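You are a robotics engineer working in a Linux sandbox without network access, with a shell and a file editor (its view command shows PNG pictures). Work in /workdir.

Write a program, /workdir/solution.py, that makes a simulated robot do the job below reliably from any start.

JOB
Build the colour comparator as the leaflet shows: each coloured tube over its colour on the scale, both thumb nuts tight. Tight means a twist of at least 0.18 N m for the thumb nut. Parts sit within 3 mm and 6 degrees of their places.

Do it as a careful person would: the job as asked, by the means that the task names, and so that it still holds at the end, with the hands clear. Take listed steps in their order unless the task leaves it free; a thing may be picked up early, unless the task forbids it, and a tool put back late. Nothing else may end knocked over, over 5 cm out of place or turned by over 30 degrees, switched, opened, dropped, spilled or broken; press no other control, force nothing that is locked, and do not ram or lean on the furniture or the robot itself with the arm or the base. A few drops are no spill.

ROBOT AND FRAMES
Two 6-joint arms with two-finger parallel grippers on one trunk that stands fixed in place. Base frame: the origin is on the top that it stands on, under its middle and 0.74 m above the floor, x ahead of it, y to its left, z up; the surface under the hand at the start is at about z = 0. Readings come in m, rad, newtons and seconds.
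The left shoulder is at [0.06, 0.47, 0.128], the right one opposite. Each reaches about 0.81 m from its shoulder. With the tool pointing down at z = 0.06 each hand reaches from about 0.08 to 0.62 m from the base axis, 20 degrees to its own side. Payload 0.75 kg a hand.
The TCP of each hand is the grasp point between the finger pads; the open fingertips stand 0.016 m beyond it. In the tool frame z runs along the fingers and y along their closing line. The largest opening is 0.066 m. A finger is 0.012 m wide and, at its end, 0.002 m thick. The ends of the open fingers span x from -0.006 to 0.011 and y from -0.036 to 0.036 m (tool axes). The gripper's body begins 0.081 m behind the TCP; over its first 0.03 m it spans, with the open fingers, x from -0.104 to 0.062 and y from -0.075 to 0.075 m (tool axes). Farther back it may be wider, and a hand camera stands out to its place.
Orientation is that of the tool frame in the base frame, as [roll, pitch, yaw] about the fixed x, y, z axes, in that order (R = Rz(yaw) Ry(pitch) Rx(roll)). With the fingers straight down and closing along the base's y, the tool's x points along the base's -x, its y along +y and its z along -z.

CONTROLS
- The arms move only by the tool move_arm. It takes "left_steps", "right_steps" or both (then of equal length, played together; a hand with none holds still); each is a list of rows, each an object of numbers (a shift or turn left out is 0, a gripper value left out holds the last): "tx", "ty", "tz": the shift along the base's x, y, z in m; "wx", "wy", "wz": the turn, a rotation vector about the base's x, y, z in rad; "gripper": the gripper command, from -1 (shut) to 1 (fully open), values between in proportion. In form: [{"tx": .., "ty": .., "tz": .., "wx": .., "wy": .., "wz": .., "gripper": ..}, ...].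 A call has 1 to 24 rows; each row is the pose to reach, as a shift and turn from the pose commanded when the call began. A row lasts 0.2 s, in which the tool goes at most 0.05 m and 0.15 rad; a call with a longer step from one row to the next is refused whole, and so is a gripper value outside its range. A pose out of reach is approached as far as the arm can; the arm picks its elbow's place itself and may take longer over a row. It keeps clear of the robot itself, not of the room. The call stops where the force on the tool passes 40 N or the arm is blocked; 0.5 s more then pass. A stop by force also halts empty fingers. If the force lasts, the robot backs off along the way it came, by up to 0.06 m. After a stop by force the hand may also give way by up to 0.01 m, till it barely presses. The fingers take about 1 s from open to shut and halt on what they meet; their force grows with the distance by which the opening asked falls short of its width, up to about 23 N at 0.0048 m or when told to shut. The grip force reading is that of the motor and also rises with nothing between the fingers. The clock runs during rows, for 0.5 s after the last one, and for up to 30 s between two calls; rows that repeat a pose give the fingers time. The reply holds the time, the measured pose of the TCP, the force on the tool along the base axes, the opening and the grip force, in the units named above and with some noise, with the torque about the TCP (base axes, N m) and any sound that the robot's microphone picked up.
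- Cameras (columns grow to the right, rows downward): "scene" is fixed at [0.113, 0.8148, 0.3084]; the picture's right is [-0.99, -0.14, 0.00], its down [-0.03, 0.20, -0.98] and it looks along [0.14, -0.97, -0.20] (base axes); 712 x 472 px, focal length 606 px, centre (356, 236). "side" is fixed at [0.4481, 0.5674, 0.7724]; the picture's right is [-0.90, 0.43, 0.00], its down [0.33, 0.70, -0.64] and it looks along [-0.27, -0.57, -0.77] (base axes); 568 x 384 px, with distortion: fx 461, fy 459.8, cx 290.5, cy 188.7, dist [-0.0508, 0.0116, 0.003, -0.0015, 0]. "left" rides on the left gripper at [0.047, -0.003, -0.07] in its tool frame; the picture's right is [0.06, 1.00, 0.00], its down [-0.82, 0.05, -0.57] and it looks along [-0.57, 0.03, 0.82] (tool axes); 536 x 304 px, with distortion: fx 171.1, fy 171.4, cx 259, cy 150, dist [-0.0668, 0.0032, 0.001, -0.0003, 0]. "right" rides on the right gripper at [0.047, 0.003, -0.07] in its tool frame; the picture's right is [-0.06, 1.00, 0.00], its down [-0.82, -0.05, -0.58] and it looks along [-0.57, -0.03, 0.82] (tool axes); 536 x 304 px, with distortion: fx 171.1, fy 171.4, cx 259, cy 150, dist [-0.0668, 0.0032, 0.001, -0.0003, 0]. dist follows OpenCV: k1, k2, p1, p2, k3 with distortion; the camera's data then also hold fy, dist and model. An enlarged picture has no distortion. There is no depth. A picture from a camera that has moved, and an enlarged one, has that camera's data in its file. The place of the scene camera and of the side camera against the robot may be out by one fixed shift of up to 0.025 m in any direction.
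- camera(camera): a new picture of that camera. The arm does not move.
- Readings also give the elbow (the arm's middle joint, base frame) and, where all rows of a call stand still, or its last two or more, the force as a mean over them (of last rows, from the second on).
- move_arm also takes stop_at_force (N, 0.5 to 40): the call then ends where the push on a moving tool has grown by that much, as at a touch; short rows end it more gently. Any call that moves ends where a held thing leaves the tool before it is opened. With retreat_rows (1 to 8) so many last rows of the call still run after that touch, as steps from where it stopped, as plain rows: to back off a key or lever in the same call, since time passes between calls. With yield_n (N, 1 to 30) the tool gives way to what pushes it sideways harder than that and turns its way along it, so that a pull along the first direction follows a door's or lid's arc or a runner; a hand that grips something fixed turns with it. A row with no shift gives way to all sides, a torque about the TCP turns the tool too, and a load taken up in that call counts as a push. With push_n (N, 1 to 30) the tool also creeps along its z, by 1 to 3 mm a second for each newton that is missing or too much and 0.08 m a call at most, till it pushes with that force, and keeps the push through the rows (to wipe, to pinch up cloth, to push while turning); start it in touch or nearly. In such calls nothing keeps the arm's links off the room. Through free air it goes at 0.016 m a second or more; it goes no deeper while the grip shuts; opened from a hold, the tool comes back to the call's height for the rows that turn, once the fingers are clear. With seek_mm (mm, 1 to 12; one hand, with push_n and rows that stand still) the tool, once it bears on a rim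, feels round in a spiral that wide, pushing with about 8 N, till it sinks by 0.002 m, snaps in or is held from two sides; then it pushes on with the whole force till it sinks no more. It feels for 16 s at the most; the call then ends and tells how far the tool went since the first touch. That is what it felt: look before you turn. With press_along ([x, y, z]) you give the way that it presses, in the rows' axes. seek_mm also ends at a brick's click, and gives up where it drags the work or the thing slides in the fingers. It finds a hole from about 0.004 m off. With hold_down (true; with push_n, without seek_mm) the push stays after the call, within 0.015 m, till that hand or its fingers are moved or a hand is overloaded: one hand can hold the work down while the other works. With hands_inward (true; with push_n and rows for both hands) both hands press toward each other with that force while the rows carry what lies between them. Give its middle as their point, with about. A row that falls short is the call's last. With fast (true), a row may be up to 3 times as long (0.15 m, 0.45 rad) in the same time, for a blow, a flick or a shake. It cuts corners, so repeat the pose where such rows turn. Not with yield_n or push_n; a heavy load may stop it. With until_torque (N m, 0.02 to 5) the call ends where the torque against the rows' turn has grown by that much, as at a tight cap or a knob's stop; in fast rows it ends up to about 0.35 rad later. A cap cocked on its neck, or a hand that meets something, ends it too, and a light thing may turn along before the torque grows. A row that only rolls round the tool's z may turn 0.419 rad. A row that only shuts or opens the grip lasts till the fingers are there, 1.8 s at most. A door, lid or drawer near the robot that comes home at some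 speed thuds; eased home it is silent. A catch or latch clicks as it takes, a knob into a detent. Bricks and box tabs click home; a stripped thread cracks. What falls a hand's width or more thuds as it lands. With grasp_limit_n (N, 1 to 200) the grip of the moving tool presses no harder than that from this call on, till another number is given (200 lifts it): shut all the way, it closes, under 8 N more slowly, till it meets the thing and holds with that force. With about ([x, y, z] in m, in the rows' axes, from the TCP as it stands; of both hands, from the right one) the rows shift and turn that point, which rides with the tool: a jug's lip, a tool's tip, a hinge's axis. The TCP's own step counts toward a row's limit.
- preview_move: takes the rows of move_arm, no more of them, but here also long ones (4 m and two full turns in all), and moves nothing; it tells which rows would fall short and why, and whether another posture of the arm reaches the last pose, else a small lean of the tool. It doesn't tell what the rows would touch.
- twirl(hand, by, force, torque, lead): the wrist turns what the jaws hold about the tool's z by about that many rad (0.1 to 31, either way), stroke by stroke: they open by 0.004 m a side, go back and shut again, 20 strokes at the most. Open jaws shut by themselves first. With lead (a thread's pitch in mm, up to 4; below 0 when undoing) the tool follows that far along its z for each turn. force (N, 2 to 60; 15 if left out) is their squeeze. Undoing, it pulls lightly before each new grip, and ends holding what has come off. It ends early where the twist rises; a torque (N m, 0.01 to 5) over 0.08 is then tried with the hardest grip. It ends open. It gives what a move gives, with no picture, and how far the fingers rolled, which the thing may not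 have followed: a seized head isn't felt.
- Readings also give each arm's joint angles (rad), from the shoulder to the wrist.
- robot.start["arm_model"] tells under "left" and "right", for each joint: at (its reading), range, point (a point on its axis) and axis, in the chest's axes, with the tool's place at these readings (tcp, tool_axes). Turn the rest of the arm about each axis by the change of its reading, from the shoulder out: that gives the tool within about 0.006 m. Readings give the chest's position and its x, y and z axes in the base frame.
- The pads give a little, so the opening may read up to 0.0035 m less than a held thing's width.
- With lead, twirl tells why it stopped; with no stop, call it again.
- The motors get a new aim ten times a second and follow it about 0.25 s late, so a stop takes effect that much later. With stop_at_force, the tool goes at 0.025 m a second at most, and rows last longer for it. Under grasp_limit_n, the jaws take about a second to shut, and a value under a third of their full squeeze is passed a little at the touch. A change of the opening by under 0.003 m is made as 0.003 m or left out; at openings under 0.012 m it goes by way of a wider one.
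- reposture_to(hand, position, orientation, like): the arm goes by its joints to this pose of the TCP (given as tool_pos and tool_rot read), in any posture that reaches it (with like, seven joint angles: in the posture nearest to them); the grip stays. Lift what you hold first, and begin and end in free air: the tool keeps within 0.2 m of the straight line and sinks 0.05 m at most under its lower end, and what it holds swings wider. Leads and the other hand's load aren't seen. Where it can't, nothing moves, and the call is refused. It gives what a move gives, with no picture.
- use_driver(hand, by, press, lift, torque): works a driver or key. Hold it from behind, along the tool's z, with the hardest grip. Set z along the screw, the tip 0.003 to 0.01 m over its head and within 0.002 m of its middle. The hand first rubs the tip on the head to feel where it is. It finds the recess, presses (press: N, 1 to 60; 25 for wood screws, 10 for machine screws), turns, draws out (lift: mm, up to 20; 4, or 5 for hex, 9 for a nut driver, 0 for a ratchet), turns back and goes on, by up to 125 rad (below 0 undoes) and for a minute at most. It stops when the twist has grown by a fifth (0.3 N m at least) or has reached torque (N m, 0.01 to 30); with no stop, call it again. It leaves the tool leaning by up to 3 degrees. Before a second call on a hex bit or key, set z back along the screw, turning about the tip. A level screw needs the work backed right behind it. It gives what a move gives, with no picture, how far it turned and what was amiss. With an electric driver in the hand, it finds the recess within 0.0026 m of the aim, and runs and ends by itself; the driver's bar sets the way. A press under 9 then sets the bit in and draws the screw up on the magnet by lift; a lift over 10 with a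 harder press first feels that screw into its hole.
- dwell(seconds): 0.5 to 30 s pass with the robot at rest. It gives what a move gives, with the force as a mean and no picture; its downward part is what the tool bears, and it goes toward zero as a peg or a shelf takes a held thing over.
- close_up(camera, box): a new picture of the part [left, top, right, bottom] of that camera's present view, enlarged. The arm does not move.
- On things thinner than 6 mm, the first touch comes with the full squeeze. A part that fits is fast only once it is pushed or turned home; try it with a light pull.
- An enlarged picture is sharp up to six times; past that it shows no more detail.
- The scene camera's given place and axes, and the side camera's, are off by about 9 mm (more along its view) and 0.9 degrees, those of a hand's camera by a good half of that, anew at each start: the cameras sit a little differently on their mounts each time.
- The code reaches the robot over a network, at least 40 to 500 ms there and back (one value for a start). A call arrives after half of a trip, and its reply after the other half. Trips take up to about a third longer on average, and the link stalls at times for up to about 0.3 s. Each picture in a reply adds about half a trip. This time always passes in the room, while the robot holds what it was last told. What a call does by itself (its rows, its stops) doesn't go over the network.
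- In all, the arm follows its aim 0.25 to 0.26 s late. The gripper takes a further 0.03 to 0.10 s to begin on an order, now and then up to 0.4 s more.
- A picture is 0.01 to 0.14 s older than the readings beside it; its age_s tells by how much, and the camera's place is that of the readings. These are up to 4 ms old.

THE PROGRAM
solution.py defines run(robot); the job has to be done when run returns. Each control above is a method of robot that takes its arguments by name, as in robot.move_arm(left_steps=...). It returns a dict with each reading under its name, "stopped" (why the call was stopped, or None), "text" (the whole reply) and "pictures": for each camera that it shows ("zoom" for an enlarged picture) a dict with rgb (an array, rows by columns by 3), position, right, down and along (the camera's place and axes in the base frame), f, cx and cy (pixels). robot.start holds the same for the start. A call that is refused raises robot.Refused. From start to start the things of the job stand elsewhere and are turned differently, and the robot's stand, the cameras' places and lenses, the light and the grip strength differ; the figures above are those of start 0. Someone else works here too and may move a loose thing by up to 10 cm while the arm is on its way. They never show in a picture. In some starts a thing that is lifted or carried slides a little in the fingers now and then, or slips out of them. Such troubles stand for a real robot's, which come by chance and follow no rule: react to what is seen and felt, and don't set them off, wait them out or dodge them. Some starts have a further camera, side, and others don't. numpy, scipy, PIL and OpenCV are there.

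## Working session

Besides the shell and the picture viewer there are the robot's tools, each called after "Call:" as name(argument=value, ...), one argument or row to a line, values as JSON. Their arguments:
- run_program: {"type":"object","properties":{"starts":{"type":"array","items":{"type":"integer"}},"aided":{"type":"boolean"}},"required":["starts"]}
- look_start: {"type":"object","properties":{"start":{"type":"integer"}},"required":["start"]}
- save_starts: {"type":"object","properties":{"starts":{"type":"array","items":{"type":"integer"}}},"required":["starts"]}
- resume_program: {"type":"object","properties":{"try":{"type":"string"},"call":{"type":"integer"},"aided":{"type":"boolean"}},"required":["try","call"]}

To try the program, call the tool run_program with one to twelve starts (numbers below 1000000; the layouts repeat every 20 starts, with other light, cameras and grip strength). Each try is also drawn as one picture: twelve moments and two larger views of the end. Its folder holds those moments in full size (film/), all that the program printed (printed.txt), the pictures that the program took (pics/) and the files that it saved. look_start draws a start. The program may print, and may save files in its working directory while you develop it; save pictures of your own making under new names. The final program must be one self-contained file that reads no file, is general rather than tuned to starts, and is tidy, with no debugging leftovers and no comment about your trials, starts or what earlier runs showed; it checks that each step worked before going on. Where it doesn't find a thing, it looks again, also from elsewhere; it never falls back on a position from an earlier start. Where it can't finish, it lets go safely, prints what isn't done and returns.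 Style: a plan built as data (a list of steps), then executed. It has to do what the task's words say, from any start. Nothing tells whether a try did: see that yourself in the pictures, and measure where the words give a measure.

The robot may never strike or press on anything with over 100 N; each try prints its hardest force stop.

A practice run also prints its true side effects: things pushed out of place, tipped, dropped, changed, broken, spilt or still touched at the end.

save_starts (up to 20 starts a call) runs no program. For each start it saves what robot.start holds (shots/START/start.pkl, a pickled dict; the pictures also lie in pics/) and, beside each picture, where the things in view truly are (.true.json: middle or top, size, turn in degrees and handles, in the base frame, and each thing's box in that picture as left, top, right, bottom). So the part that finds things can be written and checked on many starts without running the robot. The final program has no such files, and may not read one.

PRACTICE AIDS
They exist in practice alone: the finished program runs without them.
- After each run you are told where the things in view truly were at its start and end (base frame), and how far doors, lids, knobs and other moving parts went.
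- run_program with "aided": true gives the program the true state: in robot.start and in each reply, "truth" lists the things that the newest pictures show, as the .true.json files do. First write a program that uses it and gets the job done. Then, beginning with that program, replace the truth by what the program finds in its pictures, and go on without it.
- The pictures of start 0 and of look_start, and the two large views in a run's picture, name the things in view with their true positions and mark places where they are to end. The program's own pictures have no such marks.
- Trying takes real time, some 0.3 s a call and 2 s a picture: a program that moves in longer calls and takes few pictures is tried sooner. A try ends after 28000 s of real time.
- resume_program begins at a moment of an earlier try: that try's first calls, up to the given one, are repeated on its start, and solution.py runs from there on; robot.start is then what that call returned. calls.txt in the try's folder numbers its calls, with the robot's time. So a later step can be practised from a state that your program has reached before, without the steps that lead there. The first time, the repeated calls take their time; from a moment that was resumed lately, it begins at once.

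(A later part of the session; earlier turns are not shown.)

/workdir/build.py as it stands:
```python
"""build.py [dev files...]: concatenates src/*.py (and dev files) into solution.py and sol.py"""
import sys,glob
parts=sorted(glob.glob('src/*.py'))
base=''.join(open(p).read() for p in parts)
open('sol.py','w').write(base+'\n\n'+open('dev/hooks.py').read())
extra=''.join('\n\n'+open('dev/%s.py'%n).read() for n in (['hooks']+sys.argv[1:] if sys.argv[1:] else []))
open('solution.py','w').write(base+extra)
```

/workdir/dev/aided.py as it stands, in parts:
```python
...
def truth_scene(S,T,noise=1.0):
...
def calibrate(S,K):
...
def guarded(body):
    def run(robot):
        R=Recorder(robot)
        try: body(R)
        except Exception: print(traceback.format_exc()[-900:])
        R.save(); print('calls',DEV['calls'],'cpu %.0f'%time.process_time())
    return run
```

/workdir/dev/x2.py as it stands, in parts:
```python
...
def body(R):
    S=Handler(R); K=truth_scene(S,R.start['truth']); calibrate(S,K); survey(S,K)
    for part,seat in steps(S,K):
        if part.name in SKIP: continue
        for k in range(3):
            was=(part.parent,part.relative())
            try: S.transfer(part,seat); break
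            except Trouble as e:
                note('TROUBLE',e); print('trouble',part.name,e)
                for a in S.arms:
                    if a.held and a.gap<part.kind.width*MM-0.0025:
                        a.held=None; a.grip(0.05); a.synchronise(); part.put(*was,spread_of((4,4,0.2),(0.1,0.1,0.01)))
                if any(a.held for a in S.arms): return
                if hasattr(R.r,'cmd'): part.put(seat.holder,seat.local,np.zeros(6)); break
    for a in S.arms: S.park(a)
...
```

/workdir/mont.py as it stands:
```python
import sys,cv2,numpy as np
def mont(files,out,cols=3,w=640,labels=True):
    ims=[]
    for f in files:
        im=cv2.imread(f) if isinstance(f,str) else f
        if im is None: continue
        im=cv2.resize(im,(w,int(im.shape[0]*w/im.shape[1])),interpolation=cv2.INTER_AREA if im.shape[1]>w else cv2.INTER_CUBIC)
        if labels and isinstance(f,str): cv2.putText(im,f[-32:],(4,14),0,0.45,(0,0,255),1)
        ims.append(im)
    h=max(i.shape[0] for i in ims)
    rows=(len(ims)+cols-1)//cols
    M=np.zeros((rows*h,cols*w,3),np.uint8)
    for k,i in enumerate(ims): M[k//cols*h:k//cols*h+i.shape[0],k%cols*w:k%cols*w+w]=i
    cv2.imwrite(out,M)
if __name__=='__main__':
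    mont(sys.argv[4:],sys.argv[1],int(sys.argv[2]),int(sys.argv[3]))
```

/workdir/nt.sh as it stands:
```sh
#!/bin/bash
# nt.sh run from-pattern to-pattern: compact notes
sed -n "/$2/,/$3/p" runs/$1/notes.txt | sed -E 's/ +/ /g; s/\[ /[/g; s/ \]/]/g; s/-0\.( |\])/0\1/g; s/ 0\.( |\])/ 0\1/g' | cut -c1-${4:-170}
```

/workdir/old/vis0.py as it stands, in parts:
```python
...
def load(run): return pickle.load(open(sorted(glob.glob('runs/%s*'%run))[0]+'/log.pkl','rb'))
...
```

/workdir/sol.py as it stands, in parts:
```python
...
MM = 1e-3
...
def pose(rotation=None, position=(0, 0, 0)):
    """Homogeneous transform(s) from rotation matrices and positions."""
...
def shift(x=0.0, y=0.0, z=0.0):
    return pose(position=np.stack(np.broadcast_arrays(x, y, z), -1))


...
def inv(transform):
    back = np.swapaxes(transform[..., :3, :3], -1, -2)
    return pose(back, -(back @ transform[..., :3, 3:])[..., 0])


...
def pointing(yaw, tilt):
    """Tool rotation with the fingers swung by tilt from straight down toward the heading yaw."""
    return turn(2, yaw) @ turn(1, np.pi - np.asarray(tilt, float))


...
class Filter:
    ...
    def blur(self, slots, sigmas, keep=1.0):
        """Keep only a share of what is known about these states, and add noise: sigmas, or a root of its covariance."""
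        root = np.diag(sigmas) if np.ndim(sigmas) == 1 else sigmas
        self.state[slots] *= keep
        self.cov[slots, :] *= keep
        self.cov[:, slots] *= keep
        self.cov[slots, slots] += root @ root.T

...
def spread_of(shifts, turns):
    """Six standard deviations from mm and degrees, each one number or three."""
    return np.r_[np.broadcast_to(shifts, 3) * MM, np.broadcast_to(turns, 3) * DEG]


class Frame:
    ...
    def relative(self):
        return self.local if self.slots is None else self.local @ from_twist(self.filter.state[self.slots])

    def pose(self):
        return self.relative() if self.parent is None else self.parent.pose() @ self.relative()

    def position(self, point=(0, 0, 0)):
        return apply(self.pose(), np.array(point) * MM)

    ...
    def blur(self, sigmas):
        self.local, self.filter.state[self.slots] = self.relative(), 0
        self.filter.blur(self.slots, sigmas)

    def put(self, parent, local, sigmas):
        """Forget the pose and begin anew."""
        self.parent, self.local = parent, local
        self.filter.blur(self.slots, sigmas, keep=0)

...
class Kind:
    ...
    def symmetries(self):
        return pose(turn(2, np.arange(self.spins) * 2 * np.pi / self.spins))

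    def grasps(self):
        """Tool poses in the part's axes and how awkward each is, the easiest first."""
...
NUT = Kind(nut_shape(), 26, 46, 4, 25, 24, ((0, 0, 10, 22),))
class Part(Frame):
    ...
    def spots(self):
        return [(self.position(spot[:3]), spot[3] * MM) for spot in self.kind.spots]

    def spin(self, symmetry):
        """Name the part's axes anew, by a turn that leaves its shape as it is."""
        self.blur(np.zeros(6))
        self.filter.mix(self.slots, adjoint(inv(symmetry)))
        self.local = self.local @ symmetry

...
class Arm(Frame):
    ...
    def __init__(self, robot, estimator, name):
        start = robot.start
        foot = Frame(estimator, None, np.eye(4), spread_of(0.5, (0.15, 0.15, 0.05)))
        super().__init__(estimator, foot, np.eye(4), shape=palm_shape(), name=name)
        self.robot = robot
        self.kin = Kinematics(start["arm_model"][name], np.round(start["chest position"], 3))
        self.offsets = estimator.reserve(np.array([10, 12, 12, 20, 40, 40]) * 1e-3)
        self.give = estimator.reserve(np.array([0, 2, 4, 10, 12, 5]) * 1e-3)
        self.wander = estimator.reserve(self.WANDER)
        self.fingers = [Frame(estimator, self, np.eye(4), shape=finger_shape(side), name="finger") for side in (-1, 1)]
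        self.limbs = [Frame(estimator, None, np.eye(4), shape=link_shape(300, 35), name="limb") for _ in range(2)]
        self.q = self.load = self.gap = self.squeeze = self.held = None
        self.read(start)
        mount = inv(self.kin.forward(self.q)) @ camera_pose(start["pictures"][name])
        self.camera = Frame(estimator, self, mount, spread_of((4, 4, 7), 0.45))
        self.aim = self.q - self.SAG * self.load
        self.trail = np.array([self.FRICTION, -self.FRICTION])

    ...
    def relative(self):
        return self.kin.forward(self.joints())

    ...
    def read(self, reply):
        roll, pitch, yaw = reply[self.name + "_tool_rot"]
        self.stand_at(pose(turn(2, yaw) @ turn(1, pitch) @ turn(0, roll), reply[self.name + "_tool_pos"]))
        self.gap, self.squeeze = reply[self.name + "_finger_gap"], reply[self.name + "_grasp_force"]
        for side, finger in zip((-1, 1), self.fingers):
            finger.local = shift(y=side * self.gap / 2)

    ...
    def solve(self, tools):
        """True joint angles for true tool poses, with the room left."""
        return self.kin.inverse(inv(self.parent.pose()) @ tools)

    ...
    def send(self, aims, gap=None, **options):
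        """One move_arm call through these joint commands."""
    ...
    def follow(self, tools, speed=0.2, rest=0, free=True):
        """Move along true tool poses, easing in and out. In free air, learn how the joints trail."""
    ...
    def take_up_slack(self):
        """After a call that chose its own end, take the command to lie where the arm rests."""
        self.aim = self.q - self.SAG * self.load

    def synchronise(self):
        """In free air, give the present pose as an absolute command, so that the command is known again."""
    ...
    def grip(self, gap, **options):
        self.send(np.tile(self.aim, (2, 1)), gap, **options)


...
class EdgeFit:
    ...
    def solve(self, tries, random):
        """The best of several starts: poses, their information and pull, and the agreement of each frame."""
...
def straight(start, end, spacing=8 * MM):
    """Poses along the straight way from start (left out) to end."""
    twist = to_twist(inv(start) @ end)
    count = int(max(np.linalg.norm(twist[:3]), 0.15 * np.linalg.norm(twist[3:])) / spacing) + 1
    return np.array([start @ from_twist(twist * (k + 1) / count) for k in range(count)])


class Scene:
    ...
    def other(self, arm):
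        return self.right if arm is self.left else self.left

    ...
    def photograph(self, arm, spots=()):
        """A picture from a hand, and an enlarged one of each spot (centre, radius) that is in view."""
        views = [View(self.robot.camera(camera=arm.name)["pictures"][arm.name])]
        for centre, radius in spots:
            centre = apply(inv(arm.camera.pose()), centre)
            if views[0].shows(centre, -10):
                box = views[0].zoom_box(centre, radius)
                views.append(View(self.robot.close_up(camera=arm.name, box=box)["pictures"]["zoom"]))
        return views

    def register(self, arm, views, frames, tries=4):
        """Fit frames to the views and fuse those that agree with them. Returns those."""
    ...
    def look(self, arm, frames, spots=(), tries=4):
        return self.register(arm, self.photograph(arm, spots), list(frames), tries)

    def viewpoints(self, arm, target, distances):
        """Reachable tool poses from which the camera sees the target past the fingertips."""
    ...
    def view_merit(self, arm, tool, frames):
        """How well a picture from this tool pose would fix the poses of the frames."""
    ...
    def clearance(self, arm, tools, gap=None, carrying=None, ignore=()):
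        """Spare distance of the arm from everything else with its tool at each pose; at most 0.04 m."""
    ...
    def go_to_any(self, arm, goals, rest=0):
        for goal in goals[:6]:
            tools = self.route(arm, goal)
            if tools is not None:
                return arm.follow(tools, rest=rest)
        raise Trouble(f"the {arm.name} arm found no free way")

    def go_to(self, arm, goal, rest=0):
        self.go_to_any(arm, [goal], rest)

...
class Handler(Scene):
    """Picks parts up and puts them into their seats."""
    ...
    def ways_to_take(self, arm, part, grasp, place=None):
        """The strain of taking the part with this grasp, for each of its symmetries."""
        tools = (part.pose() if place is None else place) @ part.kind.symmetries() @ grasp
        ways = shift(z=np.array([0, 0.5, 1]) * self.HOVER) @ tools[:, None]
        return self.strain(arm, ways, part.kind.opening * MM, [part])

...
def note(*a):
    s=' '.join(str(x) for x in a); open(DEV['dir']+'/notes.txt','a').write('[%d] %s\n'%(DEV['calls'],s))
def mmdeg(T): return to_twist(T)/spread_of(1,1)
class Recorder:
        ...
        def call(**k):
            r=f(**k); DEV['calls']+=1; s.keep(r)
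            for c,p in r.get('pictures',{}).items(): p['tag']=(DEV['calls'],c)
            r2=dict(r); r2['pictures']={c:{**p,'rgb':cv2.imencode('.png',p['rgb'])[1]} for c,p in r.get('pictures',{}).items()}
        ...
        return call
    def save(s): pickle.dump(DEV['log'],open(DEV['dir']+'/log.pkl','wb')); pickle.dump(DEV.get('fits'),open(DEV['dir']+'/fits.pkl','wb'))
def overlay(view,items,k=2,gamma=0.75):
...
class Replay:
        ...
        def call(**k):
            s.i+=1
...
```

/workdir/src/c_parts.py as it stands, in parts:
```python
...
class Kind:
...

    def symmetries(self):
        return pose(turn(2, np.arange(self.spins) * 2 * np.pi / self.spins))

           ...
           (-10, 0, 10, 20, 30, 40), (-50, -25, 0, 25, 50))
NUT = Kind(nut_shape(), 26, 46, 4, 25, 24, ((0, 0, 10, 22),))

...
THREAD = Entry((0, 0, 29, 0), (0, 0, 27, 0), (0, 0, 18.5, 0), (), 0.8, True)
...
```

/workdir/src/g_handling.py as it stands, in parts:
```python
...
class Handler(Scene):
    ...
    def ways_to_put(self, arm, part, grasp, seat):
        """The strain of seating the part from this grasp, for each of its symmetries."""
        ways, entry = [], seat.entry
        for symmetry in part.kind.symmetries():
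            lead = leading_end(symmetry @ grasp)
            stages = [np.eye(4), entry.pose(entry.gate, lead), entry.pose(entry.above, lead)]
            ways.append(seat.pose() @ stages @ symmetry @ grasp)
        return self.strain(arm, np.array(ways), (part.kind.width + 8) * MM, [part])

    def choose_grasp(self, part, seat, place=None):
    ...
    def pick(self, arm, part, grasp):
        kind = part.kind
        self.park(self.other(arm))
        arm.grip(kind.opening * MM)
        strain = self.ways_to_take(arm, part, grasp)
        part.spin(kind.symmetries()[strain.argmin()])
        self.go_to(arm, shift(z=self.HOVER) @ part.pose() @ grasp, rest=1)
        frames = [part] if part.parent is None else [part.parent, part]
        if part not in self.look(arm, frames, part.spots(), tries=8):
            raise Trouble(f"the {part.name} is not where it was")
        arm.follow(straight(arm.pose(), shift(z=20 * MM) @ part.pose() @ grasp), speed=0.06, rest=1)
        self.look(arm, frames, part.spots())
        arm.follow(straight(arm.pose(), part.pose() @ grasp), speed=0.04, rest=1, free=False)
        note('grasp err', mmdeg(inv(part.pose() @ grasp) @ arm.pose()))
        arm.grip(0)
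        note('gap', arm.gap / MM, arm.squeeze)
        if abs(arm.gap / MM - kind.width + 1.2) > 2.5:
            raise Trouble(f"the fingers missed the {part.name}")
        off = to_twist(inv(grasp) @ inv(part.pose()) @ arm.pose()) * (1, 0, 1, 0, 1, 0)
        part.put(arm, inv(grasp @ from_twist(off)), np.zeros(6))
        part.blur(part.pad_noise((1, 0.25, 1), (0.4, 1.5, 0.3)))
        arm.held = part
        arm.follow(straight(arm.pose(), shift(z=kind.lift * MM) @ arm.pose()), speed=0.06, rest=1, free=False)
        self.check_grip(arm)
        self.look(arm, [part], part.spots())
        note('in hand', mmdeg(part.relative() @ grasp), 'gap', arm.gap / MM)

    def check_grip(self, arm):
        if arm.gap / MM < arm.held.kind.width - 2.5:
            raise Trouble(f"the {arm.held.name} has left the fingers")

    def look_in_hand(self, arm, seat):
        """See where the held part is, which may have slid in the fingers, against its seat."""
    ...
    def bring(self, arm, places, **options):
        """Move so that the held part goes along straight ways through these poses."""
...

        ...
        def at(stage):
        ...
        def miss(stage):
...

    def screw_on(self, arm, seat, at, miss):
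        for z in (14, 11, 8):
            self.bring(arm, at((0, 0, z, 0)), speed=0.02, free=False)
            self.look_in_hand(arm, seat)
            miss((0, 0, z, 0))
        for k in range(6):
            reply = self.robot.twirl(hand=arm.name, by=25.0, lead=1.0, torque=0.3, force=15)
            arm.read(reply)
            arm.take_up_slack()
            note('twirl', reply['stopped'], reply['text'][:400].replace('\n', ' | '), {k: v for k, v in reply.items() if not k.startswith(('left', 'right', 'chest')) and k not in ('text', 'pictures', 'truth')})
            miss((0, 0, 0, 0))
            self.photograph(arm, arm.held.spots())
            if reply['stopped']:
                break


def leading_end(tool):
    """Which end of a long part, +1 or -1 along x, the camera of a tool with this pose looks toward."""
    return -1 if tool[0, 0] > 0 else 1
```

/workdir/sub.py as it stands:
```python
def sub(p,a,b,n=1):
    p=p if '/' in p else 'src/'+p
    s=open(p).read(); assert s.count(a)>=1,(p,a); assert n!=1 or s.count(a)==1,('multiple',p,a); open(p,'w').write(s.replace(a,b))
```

```bash
cd /workdir && ./nt.sh 013_start9 '== nut' 'XXX' 330 | grep -v 'fit .*block' | head -90
```

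```text
[201] == nut right strain 2.6 tilt 0 at [2. 0 20.]
[206] fit 69 0.0s nut 0.92/0.87/166 d[5.3 -5.6 -1.2 -0.2 0.1 0]
[209] fit 70 0.0s nut 0.94/0.88/164 d[-0.2 0.1 -0.2 0 0 0.]
[210] grasp err [0.61 0.53 -0.65 0.07 -0.12 -0.16]
[211] gap 25.0 27.0
[212] TROUBLE the right arm was stopped: stopped in row 6 (right hand): the held thing left the tool; the commanded pose is now the measured one
[214] == nut right strain 2.4 tilt 0 at [2. 0 20.]
[218] fit 71 0.0s nut 0.95/0.90/166 d[4. -3.8 -2.7 0 0.2 0]
[221] fit 72 0.0s nut 0.94/0.91/164 d[-0.1 -0.1 -0.2 0 0 0]
[222] grasp err [-1.07 -0.18 -1.21 0.02 -0.14 -0.08]
[223] gap 24.0 27.2
[224] TROUBLE the nut has left the fingers
[226] == cell left strain 1.4 tilt 30 at [-2.27 0 118.36]
[232] fit 73 0.3s rack 0.96/0.93/94 d[0.3 0.1 -0.2 0 0 0.2] | cell 0.63/0.40/227 d[0.2 0 -0.1 0.1 -0.1 0.2]
[236] fit 74 0.1s rack 0.98/0.95/92 d[0 0.1 0 0. 0 0.] | cell 0.72/0.51/222 d[0.1 0.1 0.1 0 0.1 0]
[237] grasp err [0.84 -0.03 1.94 0.07 0.36 0.65]
[238] gap 14.6 27.5
[242] fit 75 0.1s cell 0.74/0.55/196 d[0.8 -0.5 -0.3 -0.3 -0.2 -0.1]
[242] in hand [-0.64 0.08 -1.86 0.27 -0.52 -0.09] gap 14.6
[246] fit 77 0.1s cell 0.76/0.61/196 d[0. 0 -0.1 0 0 0]
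[246] miss (0, 0, 101, 0) [-1.65 -1.08 0.27 -1.65 -1.08 0.27] lean 0.2
[248] miss (0, 0, 82, 0) [-0.31 -1.11 -4.58 -0.31 -1.11 -4.58] lean 0.7
[251] fit 79 0.0s cell 0.79/0.62/196 d[0 0.1 0 0. 0 0]
[251] miss (0, 0, 82, 0) [-0.07 -1. -3.82 -0.07 -1. -3.82] lean 0.6
[255] fit 81 0.0s cell 0.74/0.61/168 d[0.4 0 0 0 -0.2 0]
[255] miss (0, 0, 69, 0) [0.21 0.12 -3.82 0.21 0.12 -3.82] lean 0.3
[259] fit 83 0.0s cell 0.72/0.58/148 d[-0.1 0 0 0 0.1 0]
[259] miss (0, 0, 40, 0) [-0.07 0 -3.5 -0.07 0 -3.5] lean 0.3
[263] fit 85 0.0s cell 0.73/0.59/139 d[0. 0 0. 0 0 0]
[263] miss (0, 0, 24, 0) [0.17 -0.02 -2.27 0.17 -0.02 -2.27] lean 0.2
[265] miss (0, 0, 0, 0) [0.18 -0.02 -1.52 0.18 -0.02 -1.52] lean 0.0
[271] seated True [-0.17 0.18 -0.85 0.09 -0.15 0]
[271] == cell right strain 2.8 tilt 45 at [-4.24 0 117.68]
[276] fit 87 0.2s rack 0.90/0.57/50 d[-0.4 -2.3 -1. -0.2 0 0.2] | cell 0.65/0.48/193 d[-1.1 2.1 -1.2 0.1 0.2 0.2]
[279] fit 88 0.1s rack 0.95/0.89/59 d[-0.2 0 0.3 0 0. 0] | cell 0.66/0.52/198 d[0.3 0.1 0.5 0 0. 0]
[280] grasp err [-0.48 0.27 -1.38 0.07 -0.13 0.17]
[281] gap 14.6 27.0
[285] fit 89 0.1s cell 0.64/0.53/162 d[1.3 -0.1 -0.8 -0.1 -0.4 0]
[285] in hand [-1.82 0.09 -0.09 0.1 -0.58 -0.06] gap 14.6
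[289] fit 91 0.1s cell 0.64/0.56/162 d[0.1 0 -0.1 0 0 0]
[289] miss (0, 0, 101, 0) [1.05 -1.68 -2.63 1.05 -1.68 -2.63] lean 0.7
[291] miss (0, 0, 82, 0) [0.55 0.53 -2.07 0.55 0.53 -2.07] lean 0.1
[294] fit 93 0.1s cell 0.65/0.60/161 d[-0.3 0 0 0 0.1 0]
[294] miss (0, 0, 82, 0) [0.86 0.37 -1.81 0.86 0.37 -1.81] lean 0.2
[298] fit 95 0.1s cell 0.64/0.55/161 d[0.1 0 0.1 0 -0.1 0]
[298] miss (0, 0, 69, 0) [0.28 -0.29 -1.37 0.28 -0.29 -1.37] lean 0.4
[302] fit 97 0.1s cell 0.64/0.60/140 d[-0.3 0 0 0 0.1 0]
[302] miss (0, 0, 40, 0) [0.67 -0.62 -1.03 0.67 -0.62 -1.03] lean 0.3
[306] fit 99 0.0s cell 0.64/0.49/130 d[0.5 0 0. 0 -0.2 0]
[306] miss (0, 0, 24, 0) [-0.33 -0.46 -1.28 -0.33 -0.46 -1.28] lean 0.1
[308] miss (0, 0, 0, 0) [-0.77 -0.14 -1.28 -0.77 -0.14 -1.28] lean 0.4
[313] seated True [0.26 0.02 -0.87 -0.27 0.44 0]
```

```bash
cd /workdir && sed -i "s/hasattr(R.r,'cmd')/type(R.r).__name__=='Sim'/" dev/x2.py && cat > dev/x3.py <<'EOF'
def body(R):
    S=Handler(R); K=truth_scene(S,R.start['truth']); calibrate(S,K); arm=S.right; eye=S.left; nut=K['nuts'][1]
    G0=NUT.grasps()[0][0]; st=S.ways_to_take(arm,nut,G0); nut.spin(NUT.symmetries()[st.argmin()])
    arm.grip(0.046); S.go_to(arm,shift(z=0.035)@nut.pose()@G0,rest=1); S.look(arm,[nut],nut.spots(),tries=10)
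    tools=S.viewpoints(eye,nut.position((0,0,10)),(0.17,0.22,0.28)); tools=tools[S.clearance(eye,tools)>0.02]
    d=(tools@eye.camera.relative())[:,:3,3]-nut.position(); d/=np.linalg.norm(d,axis=1)[:,None]
    m=np.array([S.view_merit(eye,t,[nut]) for t in tools]); sc=np.abs(d@arm.pose()[:3,0])+0.5*(m>np.percentile(m,40)); S.go_to_any(eye,tools[np.argsort(-sc)],rest=2)
    def shot(tag):
        S.photograph(eye,[(nut.position((0,0,14)),0.025)]); note(tag,'gap %.1f sq %.1f'%(arm.gap*1e3,arm.squeeze),'tool',mmdeg(inv(nut.pose()@G0)@arm.pose()))
    for x,z in ((2,20),(2,17),(0,17),(4,17),(0,20),(4,20)):
        G=pose(pointing(0,0),(x*MM,0,z*MM)); arm.grip(0.046); arm.synchronise()
        arm.follow(straight(arm.pose(),shift(z=0.02)@nut.pose()@G),speed=0.06,rest=1); nut.blur(spread_of((3,3,0),0)); S.look(arm,[nut],nut.spots(),tries=8)
        arm.follow(straight(arm.pose(),nut.pose()@G),speed=0.03,rest=1,free=False); note('----',x,z); shot('down')
        arm.grip(0); shot('shut')
        try:
            for dz in(5,10):
                arm.follow(straight(arm.pose(),shift(z=dz*MM)@arm.pose()),speed=0.03,rest=1,free=False); shot('up')
            arm.follow(straight(arm.pose(),nut.pose()@G),speed=0.03,rest=1,free=False)
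        except Trouble as e: note(e)
run=guarded(body)
EOF
python3 build.py aided x3
```

```text
(no output)
```

Call:
run_program(
  starts=[9],
  aided=true,
)

```text
start 9: the program ran to its end; ended at 174 s after 137 calls; force stops 0; side effects: cmp nut1 is still touched; picture: runs/014_start9/film.png
truly, at the start (base frame, m): comparator block middle [0.193, -0.062, 0.057], turned -93.0 degrees; red standard tube middle [0.152, 0.228, 0.04], turned -85.0 degrees; orange standard tube middle [0.088, 0.272, 0.04], turned -85.0 degrees; yellow standard tube middle [0.212, 0.233, 0.04], turned -85.0 degrees; green standard tube middle [0.097, 0.173, 0.04], turned -85.0 degrees; teal standard tube middle [0.157, 0.178, 0.04], turned -85.0 degrees; blue standard tube middle [0.092, 0.222, 0.04], turned -85.0 degrees; purple standard tube middle [0.148, 0.278, 0.04], turned -85.0 degrees; long sample cell middle [0.207, 0.283, 0.064], turned -85.0 degrees; long sample cell middle [0.216, 0.184, 0.064], turned -85.0 degrees; milky screen middle [0.204, -0.362, 0.029], turned 169.0 degrees; top bar middle [0.213, -0.315, 0.018], turned 169.0 degrees; thumb nut middle [0.102, -0.179, 0.008], turned -46.0 degrees; thumb nut middle [0.308, -0.041, 0.008], turned -39.0 degrees; leaflet middle [0.502, -0.038, 0.133], turned -98.0 degrees; tube block middle [0.152, 0.228, 0.014], turned -85.0 degrees
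truly, at the end (base frame, m): comparator block middle [0.193, -0.062, 0.057], turned -93.0 degrees; red standard tube middle [0.152, 0.228, 0.04], turned -85.0 degrees; orange standard tube middle [0.088, 0.272, 0.04], turned -85.0 degrees; yellow standard tube middle [0.212, 0.233, 0.04], turned -85.0 degrees; green standard tube middle [0.097, 0.173, 0.04], turned -85.0 degrees; teal standard tube middle [0.157, 0.178, 0.04], turned -85.0 degrees; blue standard tube middle [0.092, 0.222, 0.04], turned -85.0 degrees; purple standard tube middle [0.148, 0.278, 0.04], turned -85.0 degrees; long sample cell middle [0.207, 0.283, 0.064], turned -85.0 degrees; long sample cell middle [0.216, 0.184, 0.064], turned -85.0 degrees; milky screen middle [0.204, -0.362, 0.029], turned 169.0 degrees; top bar middle [0.213, -0.315, 0.018], turned 169.0 degrees; thumb nut middle [0.102, -0.179, 0.008], turned -46.0 degrees; thumb nut middle [0.309, -0.045, 0.008], turned -47.0 degrees; leaflet middle [0.502, -0.038, 0.133], turned -98.0 degrees; tube block middle [0.152, 0.228, 0.014], turned -85.0 degrees
calls 137 cpu 9
```

```bash
cd /workdir && ./nt.sh 014_start9 '----' 'XXX' 150 | grep -v fit; ls runs/014_start9/pics/*zoom.png | tr '\n' ' ' | sed 's#runs/014_start9/pics/##g'
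```

```text
[35] ---- 2 20
[37] down gap 46.0 sq 0.0 tool [-0.89 -0.59 -1.36 0 -0.26 0.03]
[40] shut gap 24.0 sq 26.5 tool [-0.81 -0.41 -0.64 -0.07 -0.26 0.37]
[43] up gap 23.2 sq 26.8 tool [-0.51 -0.11 -3.54 -0.13 0.14 0.28]
[46] up gap 23.2 sq 26.9 tool [0.66 -0.34 -7.72 -0.25 0.61 0.3]
[53] ---- 2 17
[55] down gap 46.2 sq 0.0 tool [-1.11 0.45 2.02 0 0.02 -0.04]
[58] shut gap 23.2 sq 27.4 tool [-0.76 1.74 2.94 0 0.14 -0.27]
[61] up gap 23.2 sq 26.8 tool [-0.72 -0.74 -0.46 0.05 0.54 0.15]
[64] up gap 24.2 sq 0.2 tool [-0.3 -0.93 -6.78 0.1 0.84 0.23]
[71] ---- 0 17
[73] down gap 46.2 sq 0.0 tool [1.26 0.89 1.62 0.09 -0.24 -0.17]
[76] shut gap 23.2 sq 27.0 tool [1.24 1.36 2.56 0.18 -0.01 -0.06]
[79] up gap 23.2 sq 26.9 tool [1.65 1.17 -0.64 0.14 0.4 -0.27]
[82] up gap 23.2 sq 26.5 tool [1.86 0.96 -7.82 0.13 0.81 -0.13]
[89] ---- 4 17
[91] down gap 46.2 sq 0.1 tool [-2.51 -0.87 2.16 0.15 0 0.01]
[94] shut gap 23.2 sq 26.7 tool [-2.2 0.34 2.58 0.2 0.11 -0.17]
[97] up gap 23.2 sq 26.6 tool [-1.64 -0.04 -1.31 0.14 0.52 -0.14]
[100] up gap 23.2 sq 26.3 tool [-1.55 -0.31 -9.5 0.08 0.93 0]
[107] ---- 0 20
[109] down gap 46.2 sq 0.0 tool [1.47 0.29 -1.25 0.14 -0.29 0.06]
[112] shut gap 23.2 sq 27.8 tool [1.8 -0.2 0.68 0.14 -0.12 0.05]
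[115] up gap 23.2 sq 27.2 tool [1.71 0.15 -3.83 -0.08 0.12 0.14]
[118] up gap 23.2 sq 27.2 tool [1.54 0.35 -12.2 -0.08 0.12 0.16]
[125] ---- 4 20
[127] down gap 46.2 sq 0.0 tool [-2.92 1.89 -1.46 -0.1 0.12 0.09]
[130] shut gap 23.2 sq 26.9 tool [-2.49 1.12 -0.25 -0.2 0.01 -0.14]
[133] up gap 23.2 sq 26.4 tool [-2.84 0.71 -3.69 -0.31 0.19 -0.01]
[136] up gap 23.2 sq 26.9 tool [-2.36 0.38 -12.36 -0.3 0.2 -0.1]
037_zoom.png 044_zoom.png 048_zoom.png 051_zoom.png 054_zoom.png 058_zoom.png 065_zoom.png 068_zoom.png 072_zoom.png 075_zoom.png 078_zoom.png 085_zoom.png 089_zoom.png 092_zoom.png 095_zoom.png 099_zoom.png 106_zoom.png 109_zoom.png 112_zoom.png 116_zoom.png 119_zoom.png 126_zoom.png 129_zoom.png 133_zoom.png 136_zoom.png 139_zoom.png 146_zoom.png 149_zoom.png 152_zoom.png 156_zoom.png 159_zoom.png 
```

```bash
cd /workdir && cat > pic.py <<'EOF'
"""pic.py run cols width call[,call...]: montage of the pictures returned by these calls (a-b ranges take zooms only)"""
import sys,pickle,cv2,numpy as np
from mont import mont
L=pickle.load(open('runs/'+sys.argv[1]+'/log.pkl','rb')); ims=[]
for a in sys.argv[4].split(','):
    idx=[i for i in range(int(a.split('-')[0]),int(a.split('-')[1])+1) if i<len(L) and L[i][0]=='close_up'] if '-' in a else [int(a)]
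    for i in idx:
        for c,p in L[i][2]['pictures'].items():
            im=np.ascontiguousarray((p['rgb'] if p['rgb'].ndim==3 else cv2.imdecode(p['rgb'],1))[:,:,::-1]); cv2.putText(im,str(i),(4,20),0,0.7,(0,0,255),2); ims.append(im)
mont(ims,'v/a.png',int(sys.argv[2]),int(sys.argv[3]))
EOF
python3 pic.py 014_start9 4 420 36-46,54-64,72-82
```

```text
(no output)
```

View /workdir/v/a.png

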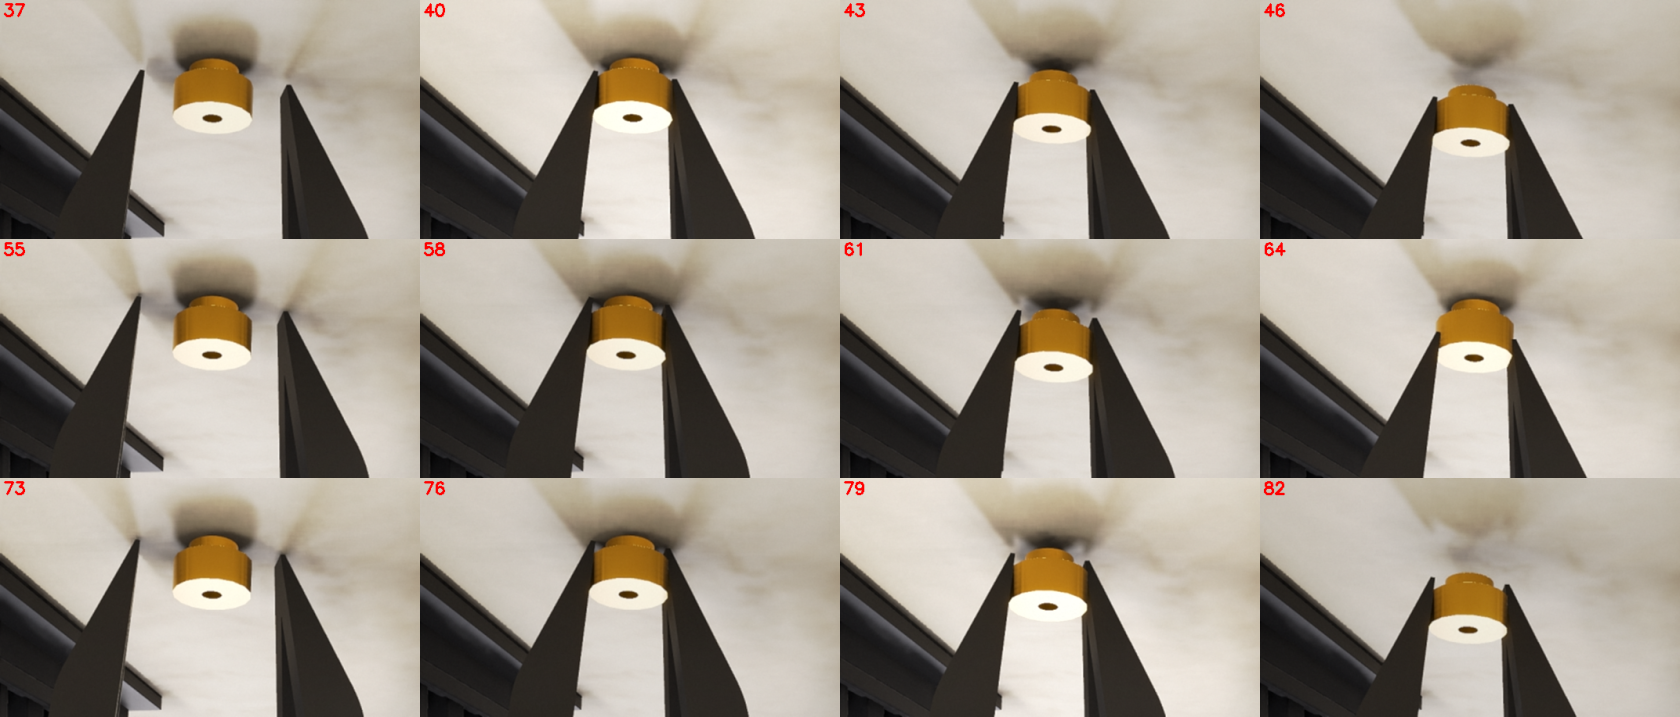

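```bash
cd /workdir && python3 - <<'EOF'
from sub import sub
f='c_parts.py'
sub(f,"    def symmetries(self):","    def fills(self, gap):\n        \"\"\"Whether this reading of the opening fits a part of this kind between the pads, which give a little.\"\"\"\n        return max(self.width - 4.5, 0.7) < gap / MM < self.width + 1\n\n    def symmetries(self):")
f='g_handling.py'
sub(f,"if abs(arm.gap / MM - kind.width + 1.2) > 2.5:","if not kind.fills(arm.gap):")
sub(f,"if arm.gap / MM < arm.held.kind.width - 2.5:","if not arm.held.kind.fills(arm.gap):")
sub('dev/x2.py',"a.gap<part.kind.width*MM-0.0025","not part.kind.fills(a.gap)")
sub('dev/x2.py',"range(3)","range(5)")
sub('dev/x2.py',"'blue')","'blue','cell','purple')")
EOF
python3 build.py aided x2
```

```text
(no output)
```

Call:
run_program(
  starts=[9],
  aided=true,
)

```text
start 9: the program ran to its end; ended at 502 s after 261 calls; force stops 0; side effects: none; picture: runs/015_start9/film.png
truly, at the start (base frame, m): comparator block middle [0.193, -0.062, 0.057], turned -93.0 degrees; red standard tube middle [0.152, 0.228, 0.04], turned -85.0 degrees; orange standard tube middle [0.088, 0.272, 0.04], turned -85.0 degrees; yellow standard tube middle [0.212, 0.233, 0.04], turned -85.0 degrees; green standard tube middle [0.097, 0.173, 0.04], turned -85.0 degrees; teal standard tube middle [0.157, 0.178, 0.04], turned -85.0 degrees; blue standard tube middle [0.092, 0.222, 0.04], turned -85.0 degrees; purple standard tube middle [0.148, 0.278, 0.04], turned -85.0 degrees; long sample cell middle [0.207, 0.283, 0.064], turned -85.0 degrees; long sample cell middle [0.216, 0.184, 0.064], turned -85.0 degrees; milky screen middle [0.204, -0.362, 0.029], turned 169.0 degrees; top bar middle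 [0.213, -0.315, 0.018], turned 169.0 degrees; thumb nut middle [0.102, -0.179, 0.008], turned -46.0 degrees; thumb nut middle [0.308, -0.041, 0.008], turned -39.0 degrees; leaflet middle [0.502, -0.038, 0.133], turned -98.0 degrees; tube block middle [0.152, 0.228, 0.014], turned -85.0 degrees
truly, at the end (base frame, m): 
calls 261 cpu 23
```

```bash
cd /workdir && ./nt.sh 015_start9 '== nut' 'XXX' 520 | grep -v 'fit .*block' | head -70
```

```text
[157] == nut right strain 2.6 tilt 0 at [2. 0 20.]
[162] fit 57 0.0s nut 0.90/0.88/166 d[6.7 -4. -1.5 -0.2 0.1 0]
[165] fit 58 0.0s nut 0.96/0.92/164 d[0.2 0.1 0.2 0 0 0]
[166] grasp err [-0.9 -0.05 0.72 -0.06 -0.03 -0.04]
[167] gap 23.2 27.2
[170] fit 59 0.0s nut 0.99/0.97/98 d[-0.1 0.1 0.1 0.1 0 0]
[170] in hand [0.72 0.03 -1.34 -0.06 0.21 0] gap 23.2
[176] fit 62 0.0s nut 0.93/0.90/98 d[0.3 -0.2 -0.2 0.3 0.3 0]
[176] miss (0, 0, 29, 0) [0.22 0.59 1.48 0.22 0.59 1.48] lean 0.4
[178] miss (0, 0, 18.5, 0) [-0.14 0.41 -2.48 -0.14 0.41 -2.48] lean 0.1
[181] fit 65 0.0s nut 0.85/0.87/100 d[1. -0.3 2.2 0.2 -0.3 0]
[181] miss (0, 0, 18.5, 0) [1.19 0.51 -0.59 1.19 0.51 -0.59] lean 0.5
[183] miss (0, 0, 18.5, 0) [0.13 -0.34 -0.9 0.13 -0.34 -0.9] lean 0.3
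[186] fit 68 0.0s nut 0.89/0.86/98 d[0.1 0 0.4 0.1 0 0.]
[186] miss (0, 0, 18.5, 0) [0.44 -0.32 -0.85 0.44 -0.32 -0.85] lean 0.3
[190] fit 71 0.0s nut 0.90/0.87/98 d[0.2 -0.1 0.1 0 0.1 0]
[190] miss (0, 0, 14, 0) [-0.59 0.15 -0.11 -0.59 0.15 -0.11] lean 0.2
[194] fit 74 0.0s nut 0.91/0.87/98 d[0.1 0 -0.2 0 0 0]
[194] miss (0, 0, 11, 0) [-0.33 0.16 0.8 -0.33 0.16 0.8] lean 0.1
[198] fit 77 0.0s nut 0.90/0.90/98 d[0.1 0 -0.1 0 0.1 0]
[198] miss (0, 0, 8, 0) [-0.57 0.46 3.69 -0.57 0.46 3.69] lean 0.4
[199] twirl the grip shut on nothing t: 269.9 | left_tool_pos: [0.1406, 0.1684, 0.1975] | left_tool_rot: [3.1, 0.705, 2.009] | left_ft_force: [0.5, -1.3, 0.9] | left_mean force: [-0.06, -0.72, 1.51] | left_moment: [0.18, 0.01, 0.09] | left_finger_gap: 0.066 | left_grasp_force: 0.0 | left_joint angles: [1.475, -0.541, 0.0, 2.335, -0.398, 0.726, 0.572] | left_elbow: [0.0501, 0.573, 0.4159] | right_tool_pos: [0.2053, 0.0613, 0.1354] | right_tool_rot: [-3.108 {'stopped': 'the grip shut on nothing', 't': 269.9, 'heard':
[199] miss (0, 0, 0, 0) [-1.1 -0.12 12.86 -1.1 -0.12 12.86] lean 0.4
[206] seated False [0. 0 0. 0 0. 0]
[206] == nut right strain 2.4 tilt 0 at [2. 0 20.]
[212] fit 80 0.0s nut 0.95/0.91/166 d[4.6 -3.2 -2.5 0 0.2 0]
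[215] fit 81 0.0s nut 0.93/0.92/166 d[0.1 -0.1 0.1 0 0 0]
[216] grasp err [-0.3 -0.08 -2.63 0.12 -0.55 -0.03]
[217] gap 23.2 27.0
[220] fit 82 0.0s nut 0.99/0.98/98 d[1.1 0.1 -0.1 0 0.8 0]
[220] in hand [-3.22 0.07 -1.13 -0.02 0.47 0] gap 23.2
[226] fit 85 0.0s nut 0.75/0.77/114 d[0. 0 -0.4 0.1 0.3 0]
[226] miss (0, 0, 29, 0) [-1.03 0.83 0.93 -1.03 0.83 0.93] lean 0.3
[228] miss (0, 0, 18.5, 0) [0.77 -0.83 -1.64 0.77 -0.83 -1.64] lean 0.3
[231] fit 88 0.0s nut 0.68/0.84/118 d[0.4 0.1 -0.7 0.1 0.1 0]
[231] miss (0, 0, 18.5, 0) [0.4 -0.79 -2.06 0.4 -0.79 -2.06] lean 0.4
[233] miss (0, 0, 18.5, 0) [0.45 -0.14 -0.58 0.45 -0.14 -0.58] lean 0.2
[236] fit 91 0.0s nut 0.67/0.85/120 d[0.7 0.1 -0.7 0.1 -0.1 0]
[236] miss (0, 0, 18.5, 0) [0.18 -0.33 -1.14 0.18 -0.33 -1.14] lean 0.2
[240] fit 94 0.0s nut 0.75/0.85/118 d[0.1 0 -0.3 0.1 0 0.]
[240] miss (0, 0, 14, 0) [0.29 0.21 -0.73 0.29 0.21 -0.73] lean 0.2
[244] fit 97 0.0s nut 0.82/0.89/118 d[0.3 0 0 0 -0.1 0]
[244] miss (0, 0, 11, 0) [0.3 0.09 0.91 0.3 0.09 0.91] lean 0.2
[248] fit 100 0.0s nut 0.80/0.84/118 d[0. 0 -0.1 0 0. 0]
[248] miss (0, 0, 8, 0) [-0.63 0.29 0.32 -0.63 0.29 0.32] lean 0.2
[249] twirl None t: 402.4 | left_tool_pos: [0.264, 0.048, 0.17] | left_tool_rot: [3.028, 1.044, 1.119] | left_ft_force: [-0.5, 0.3, -0.1] | left_mean force: [-0.06, -0.01, 0.08] | left_moment: [0.02, 0.03, -0.03] | left_finger_gap: 0.066 | left_grasp_force: 0.0 | left_joint angles: [0.784, 0.148, 0.0, 1.932, 1.26, 0.951, -1.92] | left_elbow: [0.133, 0.3971, 0.416] | right_tool_pos: [0.1858, -0.2083, 0.1241] | right_tool_rot: [-3.114, 0 {'stopped': None, 't': 402.4, 'fingers rolled': 15.533, 'strokes': 6}
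[249] miss (0, 0, 0, 0) [3.36 -1.74 4.05 3.36 -1.74 4.05] lean 1.4
[252] twirl the grip shut on nothing t: 488.8 | left_tool_pos: [0.264, 0.0479, 0.1698] | left_tool_rot: [3.028, 1.044, 1.119] | left_ft_force: [-0.6, -1.2, 0.0] | left_mean force: [0.0, 0.09, -0.02] | left_moment: [0.02, 0.02, 0.01] | left_finger_gap: 0.066 | left_grasp_force: 0.0 | left_joint angles: [0.784, 0.15, 0.0, 1.932, 1.26, 0.951, -1.92] | left_elbow: [0.133, 0.3971, 0.416] | right_tool_pos: [0.1835, -0.2107, 0.1161] | right_tool_rot: [-3.131, -0 {'stopped': 'the grip shut on nothing', 't': 488.8, 'fingers
[252] miss (0, 0, 0, 0) [3.29 -3.18 -4.28 3.29 -3.18 -4.28] lean 1.8
[259] seated False [0. 0 0. 0 0. 0]
```

```bash
cd /workdir && python3 - <<'EOF'
import pickle
L=pickle.load(open('runs/015_start9/log.pkl','rb'))
for i in (199,249,252):
    r=L[i][2]; print(i,{k:v for k,v in r.items() if k.startswith('right_') or not k.startswith(('left','chest','pic','text','truth'))}); print(r['text'].split('chest axes')[1][60:])
EOF
python3 pic.py 015_start9 4 420 186,190,194,198,201,206,248,250,251,253,254,259
```

```text
199 {'stopped': 'the grip shut on nothing', 't': 269.9, 'right_tool_pos': [0.2053, 0.0613, 0.1354], 'right_tool_rot': [-3.108, 0.033, 1.602], 'right_ft_force': [-0.2, 0.7, 0.1], 'right_mean force': [-0.12, -0.07, 0.29], 'right_moment': [-0.09, 0.02, 0.01], 'right_finger_gap': 0.0, 'right_grasp_force': 20.7, 'right_joint angles': [1.295, 0.841, 0.0, 0.557, 0.023, 1.784, 2.838], 'right_elbow': [0.1317, -0.217, 0.284], 'heard': 'thud', 'fingers rolled': 0.0, 'strokes': 0}
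 thud
fingers rolled: 0.0
strokes: 0
stopped: the grip shut on nothing
249 {'stopped': None, 't': 402.4, 'right_tool_pos': [0.1858, -0.2083, 0.1241], 'right_tool_rot': [-3.114, 0.03, 1.515], 'right_ft_force': [0.3, 1.6, 1.7], 'right_mean force': [0.16, 0.41, 1.13], 'right_moment': [-0.07, 0.07, 0.03], 'right_finger_gap': 0.0656, 'right_grasp_force': 0.1, 'right_joint angles': [1.112, -0.134, 0.0, 2.08, 0.016, 1.234, 2.731], 'right_elbow': [0.0681, -0.453, 0.4331], 'fingers rolled': 15.533, 'strokes': 6}
s rolled: 15.533
strokes: 6
252 {'stopped': 'the grip shut on nothing', 't': 488.8, 'right_tool_pos': [0.1835, -0.2107, 0.1161], 'right_tool_rot': [-3.131, -0.064, -2.312], 'right_ft_force': [-1.5, -2.1, 3.5], 'right_mean force': [-1.14, -1.91, 3.51], 'right_moment': [0.16, -0.05, -0.06], 'right_finger_gap': 0.0172, 'right_grasp_force': 14.2, 'right_joint angles': [1.121, -0.117, 0.0, 2.091, 0.009, 1.234, 0.288], 'right_elbow': [0.0701, -0.4481, 0.433], 'fingers rolled': 6.109, 'strokes': 3}
s rolled: 6.109
strokes: 3
stopped: the grip shut on nothing
```

View /workdir/v/a.png

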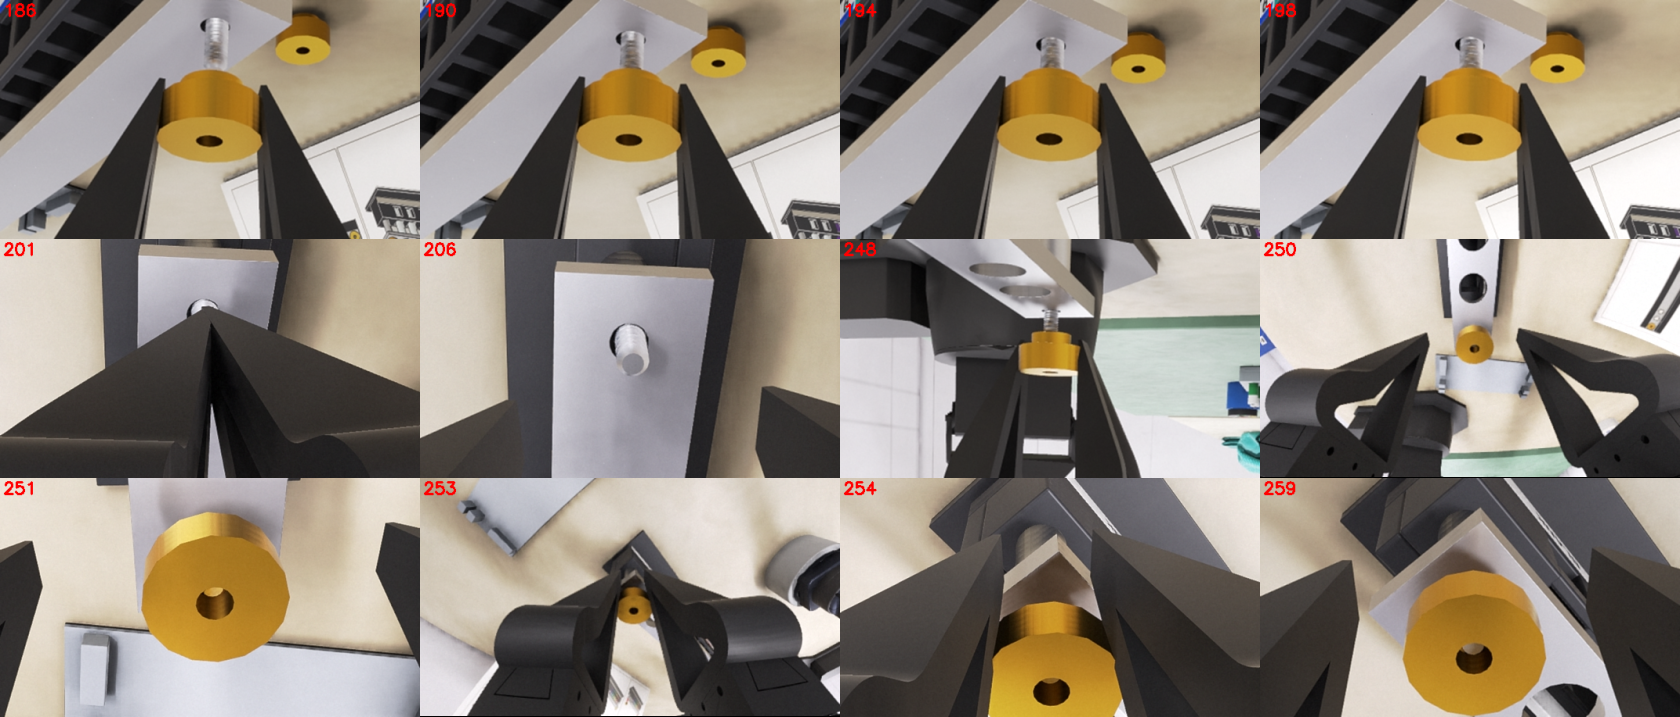

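```bash
cd /workdir && python3 - <<'EOF'
from sub import sub
f='c_parts.py'
sub(f,"26, 46, 4, 25, 24, ((0, 0, 10, 22),))","26, 46, 3.5, 25, 24, ((0, 0, 10, 22),), offsets=(-2,))")
f='g_handling.py'
sub(f,"""        return self.strain(arm, np.array(ways), (part.kind.width + 8) * MM, [part])
""","""        ways = np.array(ways)
        strain = self.strain(arm, ways, (part.kind.width + 8) * MM, [part])
        if entry is THREAD:
            strain += 0.3 * (arm.solve(ways[:, 0])[0][:, 5] + np.pi)
        return strain
""")
s=open('src/'+f).read(); a=s.index("    def screw_on"); b=s.index("def leading_end")
s=s[:a]+'''    def roll(self, arm, angle, step=0.4, **options):
        """Turn only the last joint, to this angle."""
        angles = np.linspace(arm.aim[5], angle, int(abs(angle - arm.aim[5]) / step) + 2)[1:]
        for first in range(0, len(angles), 24):
            aims = np.tile(arm.aim, (len(angles[first:first + 24]), 1))
            aims[:, 5] = angles[first:first + 24]
            reply = arm.send(aims, **options)
            note('roll to %.2f at %.3f lag %.1f' % (arm.aim[5], arm.q[5], 1e3 * (arm.aim[5] - arm.q[5])), reply[arm.name + '_moment'], reply['stopped'], reply.get('heard'))
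            if reply["stopped"]:
                arm.take_up_slack()
                return False
        return True

    def screw_on(self, arm, seat, at, miss):
        nut, eyes = arm.held, self.other(arm)
        note('limits', arm.kin.limits[5], 'q', arm.q)
        for z in (13, 10, 7, 4):
            self.bring(arm, at((0, 0, z, 0)), speed=0.02, free=False)
            self.look_in_hand(arm, seat)
            if miss((0, 0, z, 0))[0, 2] > 2.5:
                break
        grasp = inv(nut.relative())
        for k in range(14):
            done = not self.roll(arm, 2.8, 0.4 if k else 0.15, until_torque=0.2)
            if k == 0:
                self.look_in_hand(arm, seat)
                miss((0, 0, 0, 0))
                self.bring(arm, shift(z=6 * MM) @ nut.pose(), speed=0.02, free=False)
                self.look_in_hand(arm, seat)
                note('pulled')
                miss((0, 0, 0, 0))
                self.bring(arm, shift(z=-1 * MM) @ nut.pose(), speed=0.02, free=False)
                nut.put(seat.holder, seat.local @ shift(z=(inv(seat.pose()) @ nut.pose())[2, 3]), spread_of(0.5, (1, 1, 0.01)))
            arm.grip(36 * MM)
            if done:
                arm.synchronise()
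            self.roll(arm, -2.8)
            nut.blur(spread_of((0.1, 0.1, 1.5), 0))
            views = self.photograph(eyes, nut.spots())
            self.register(eyes, views, [seat.holder, nut])
            self.look(arm, [seat.holder, nut], nut.spots())
            note('stroke', k, 'nut', mmdeg(inv(seat.pose()) @ nut.pose()), 'tool', (inv(nut.pose()) @ arm.pose())[:3, 3] / MM)
            if done:
                break
            goal = pose(arm.pose()[:3, :3], nut.position((0, 0, 20.5)))
            if np.linalg.norm(goal[:3, 3] - arm.position()) > 1.5 * MM:
                arm.follow(goal, rest=1, free=False)
            arm.grip(0)
            note('gap', arm.gap / MM, 'tool', (inv(nut.pose()) @ arm.pose())[:3, 3] / MM)


'''+s[b:]
open('src/'+f,'w').write(s)
sub('dev/x2.py',"'purple')","'purple','screen')")
EOF
python3 build.py aided x2
```

```text
(no output)
```

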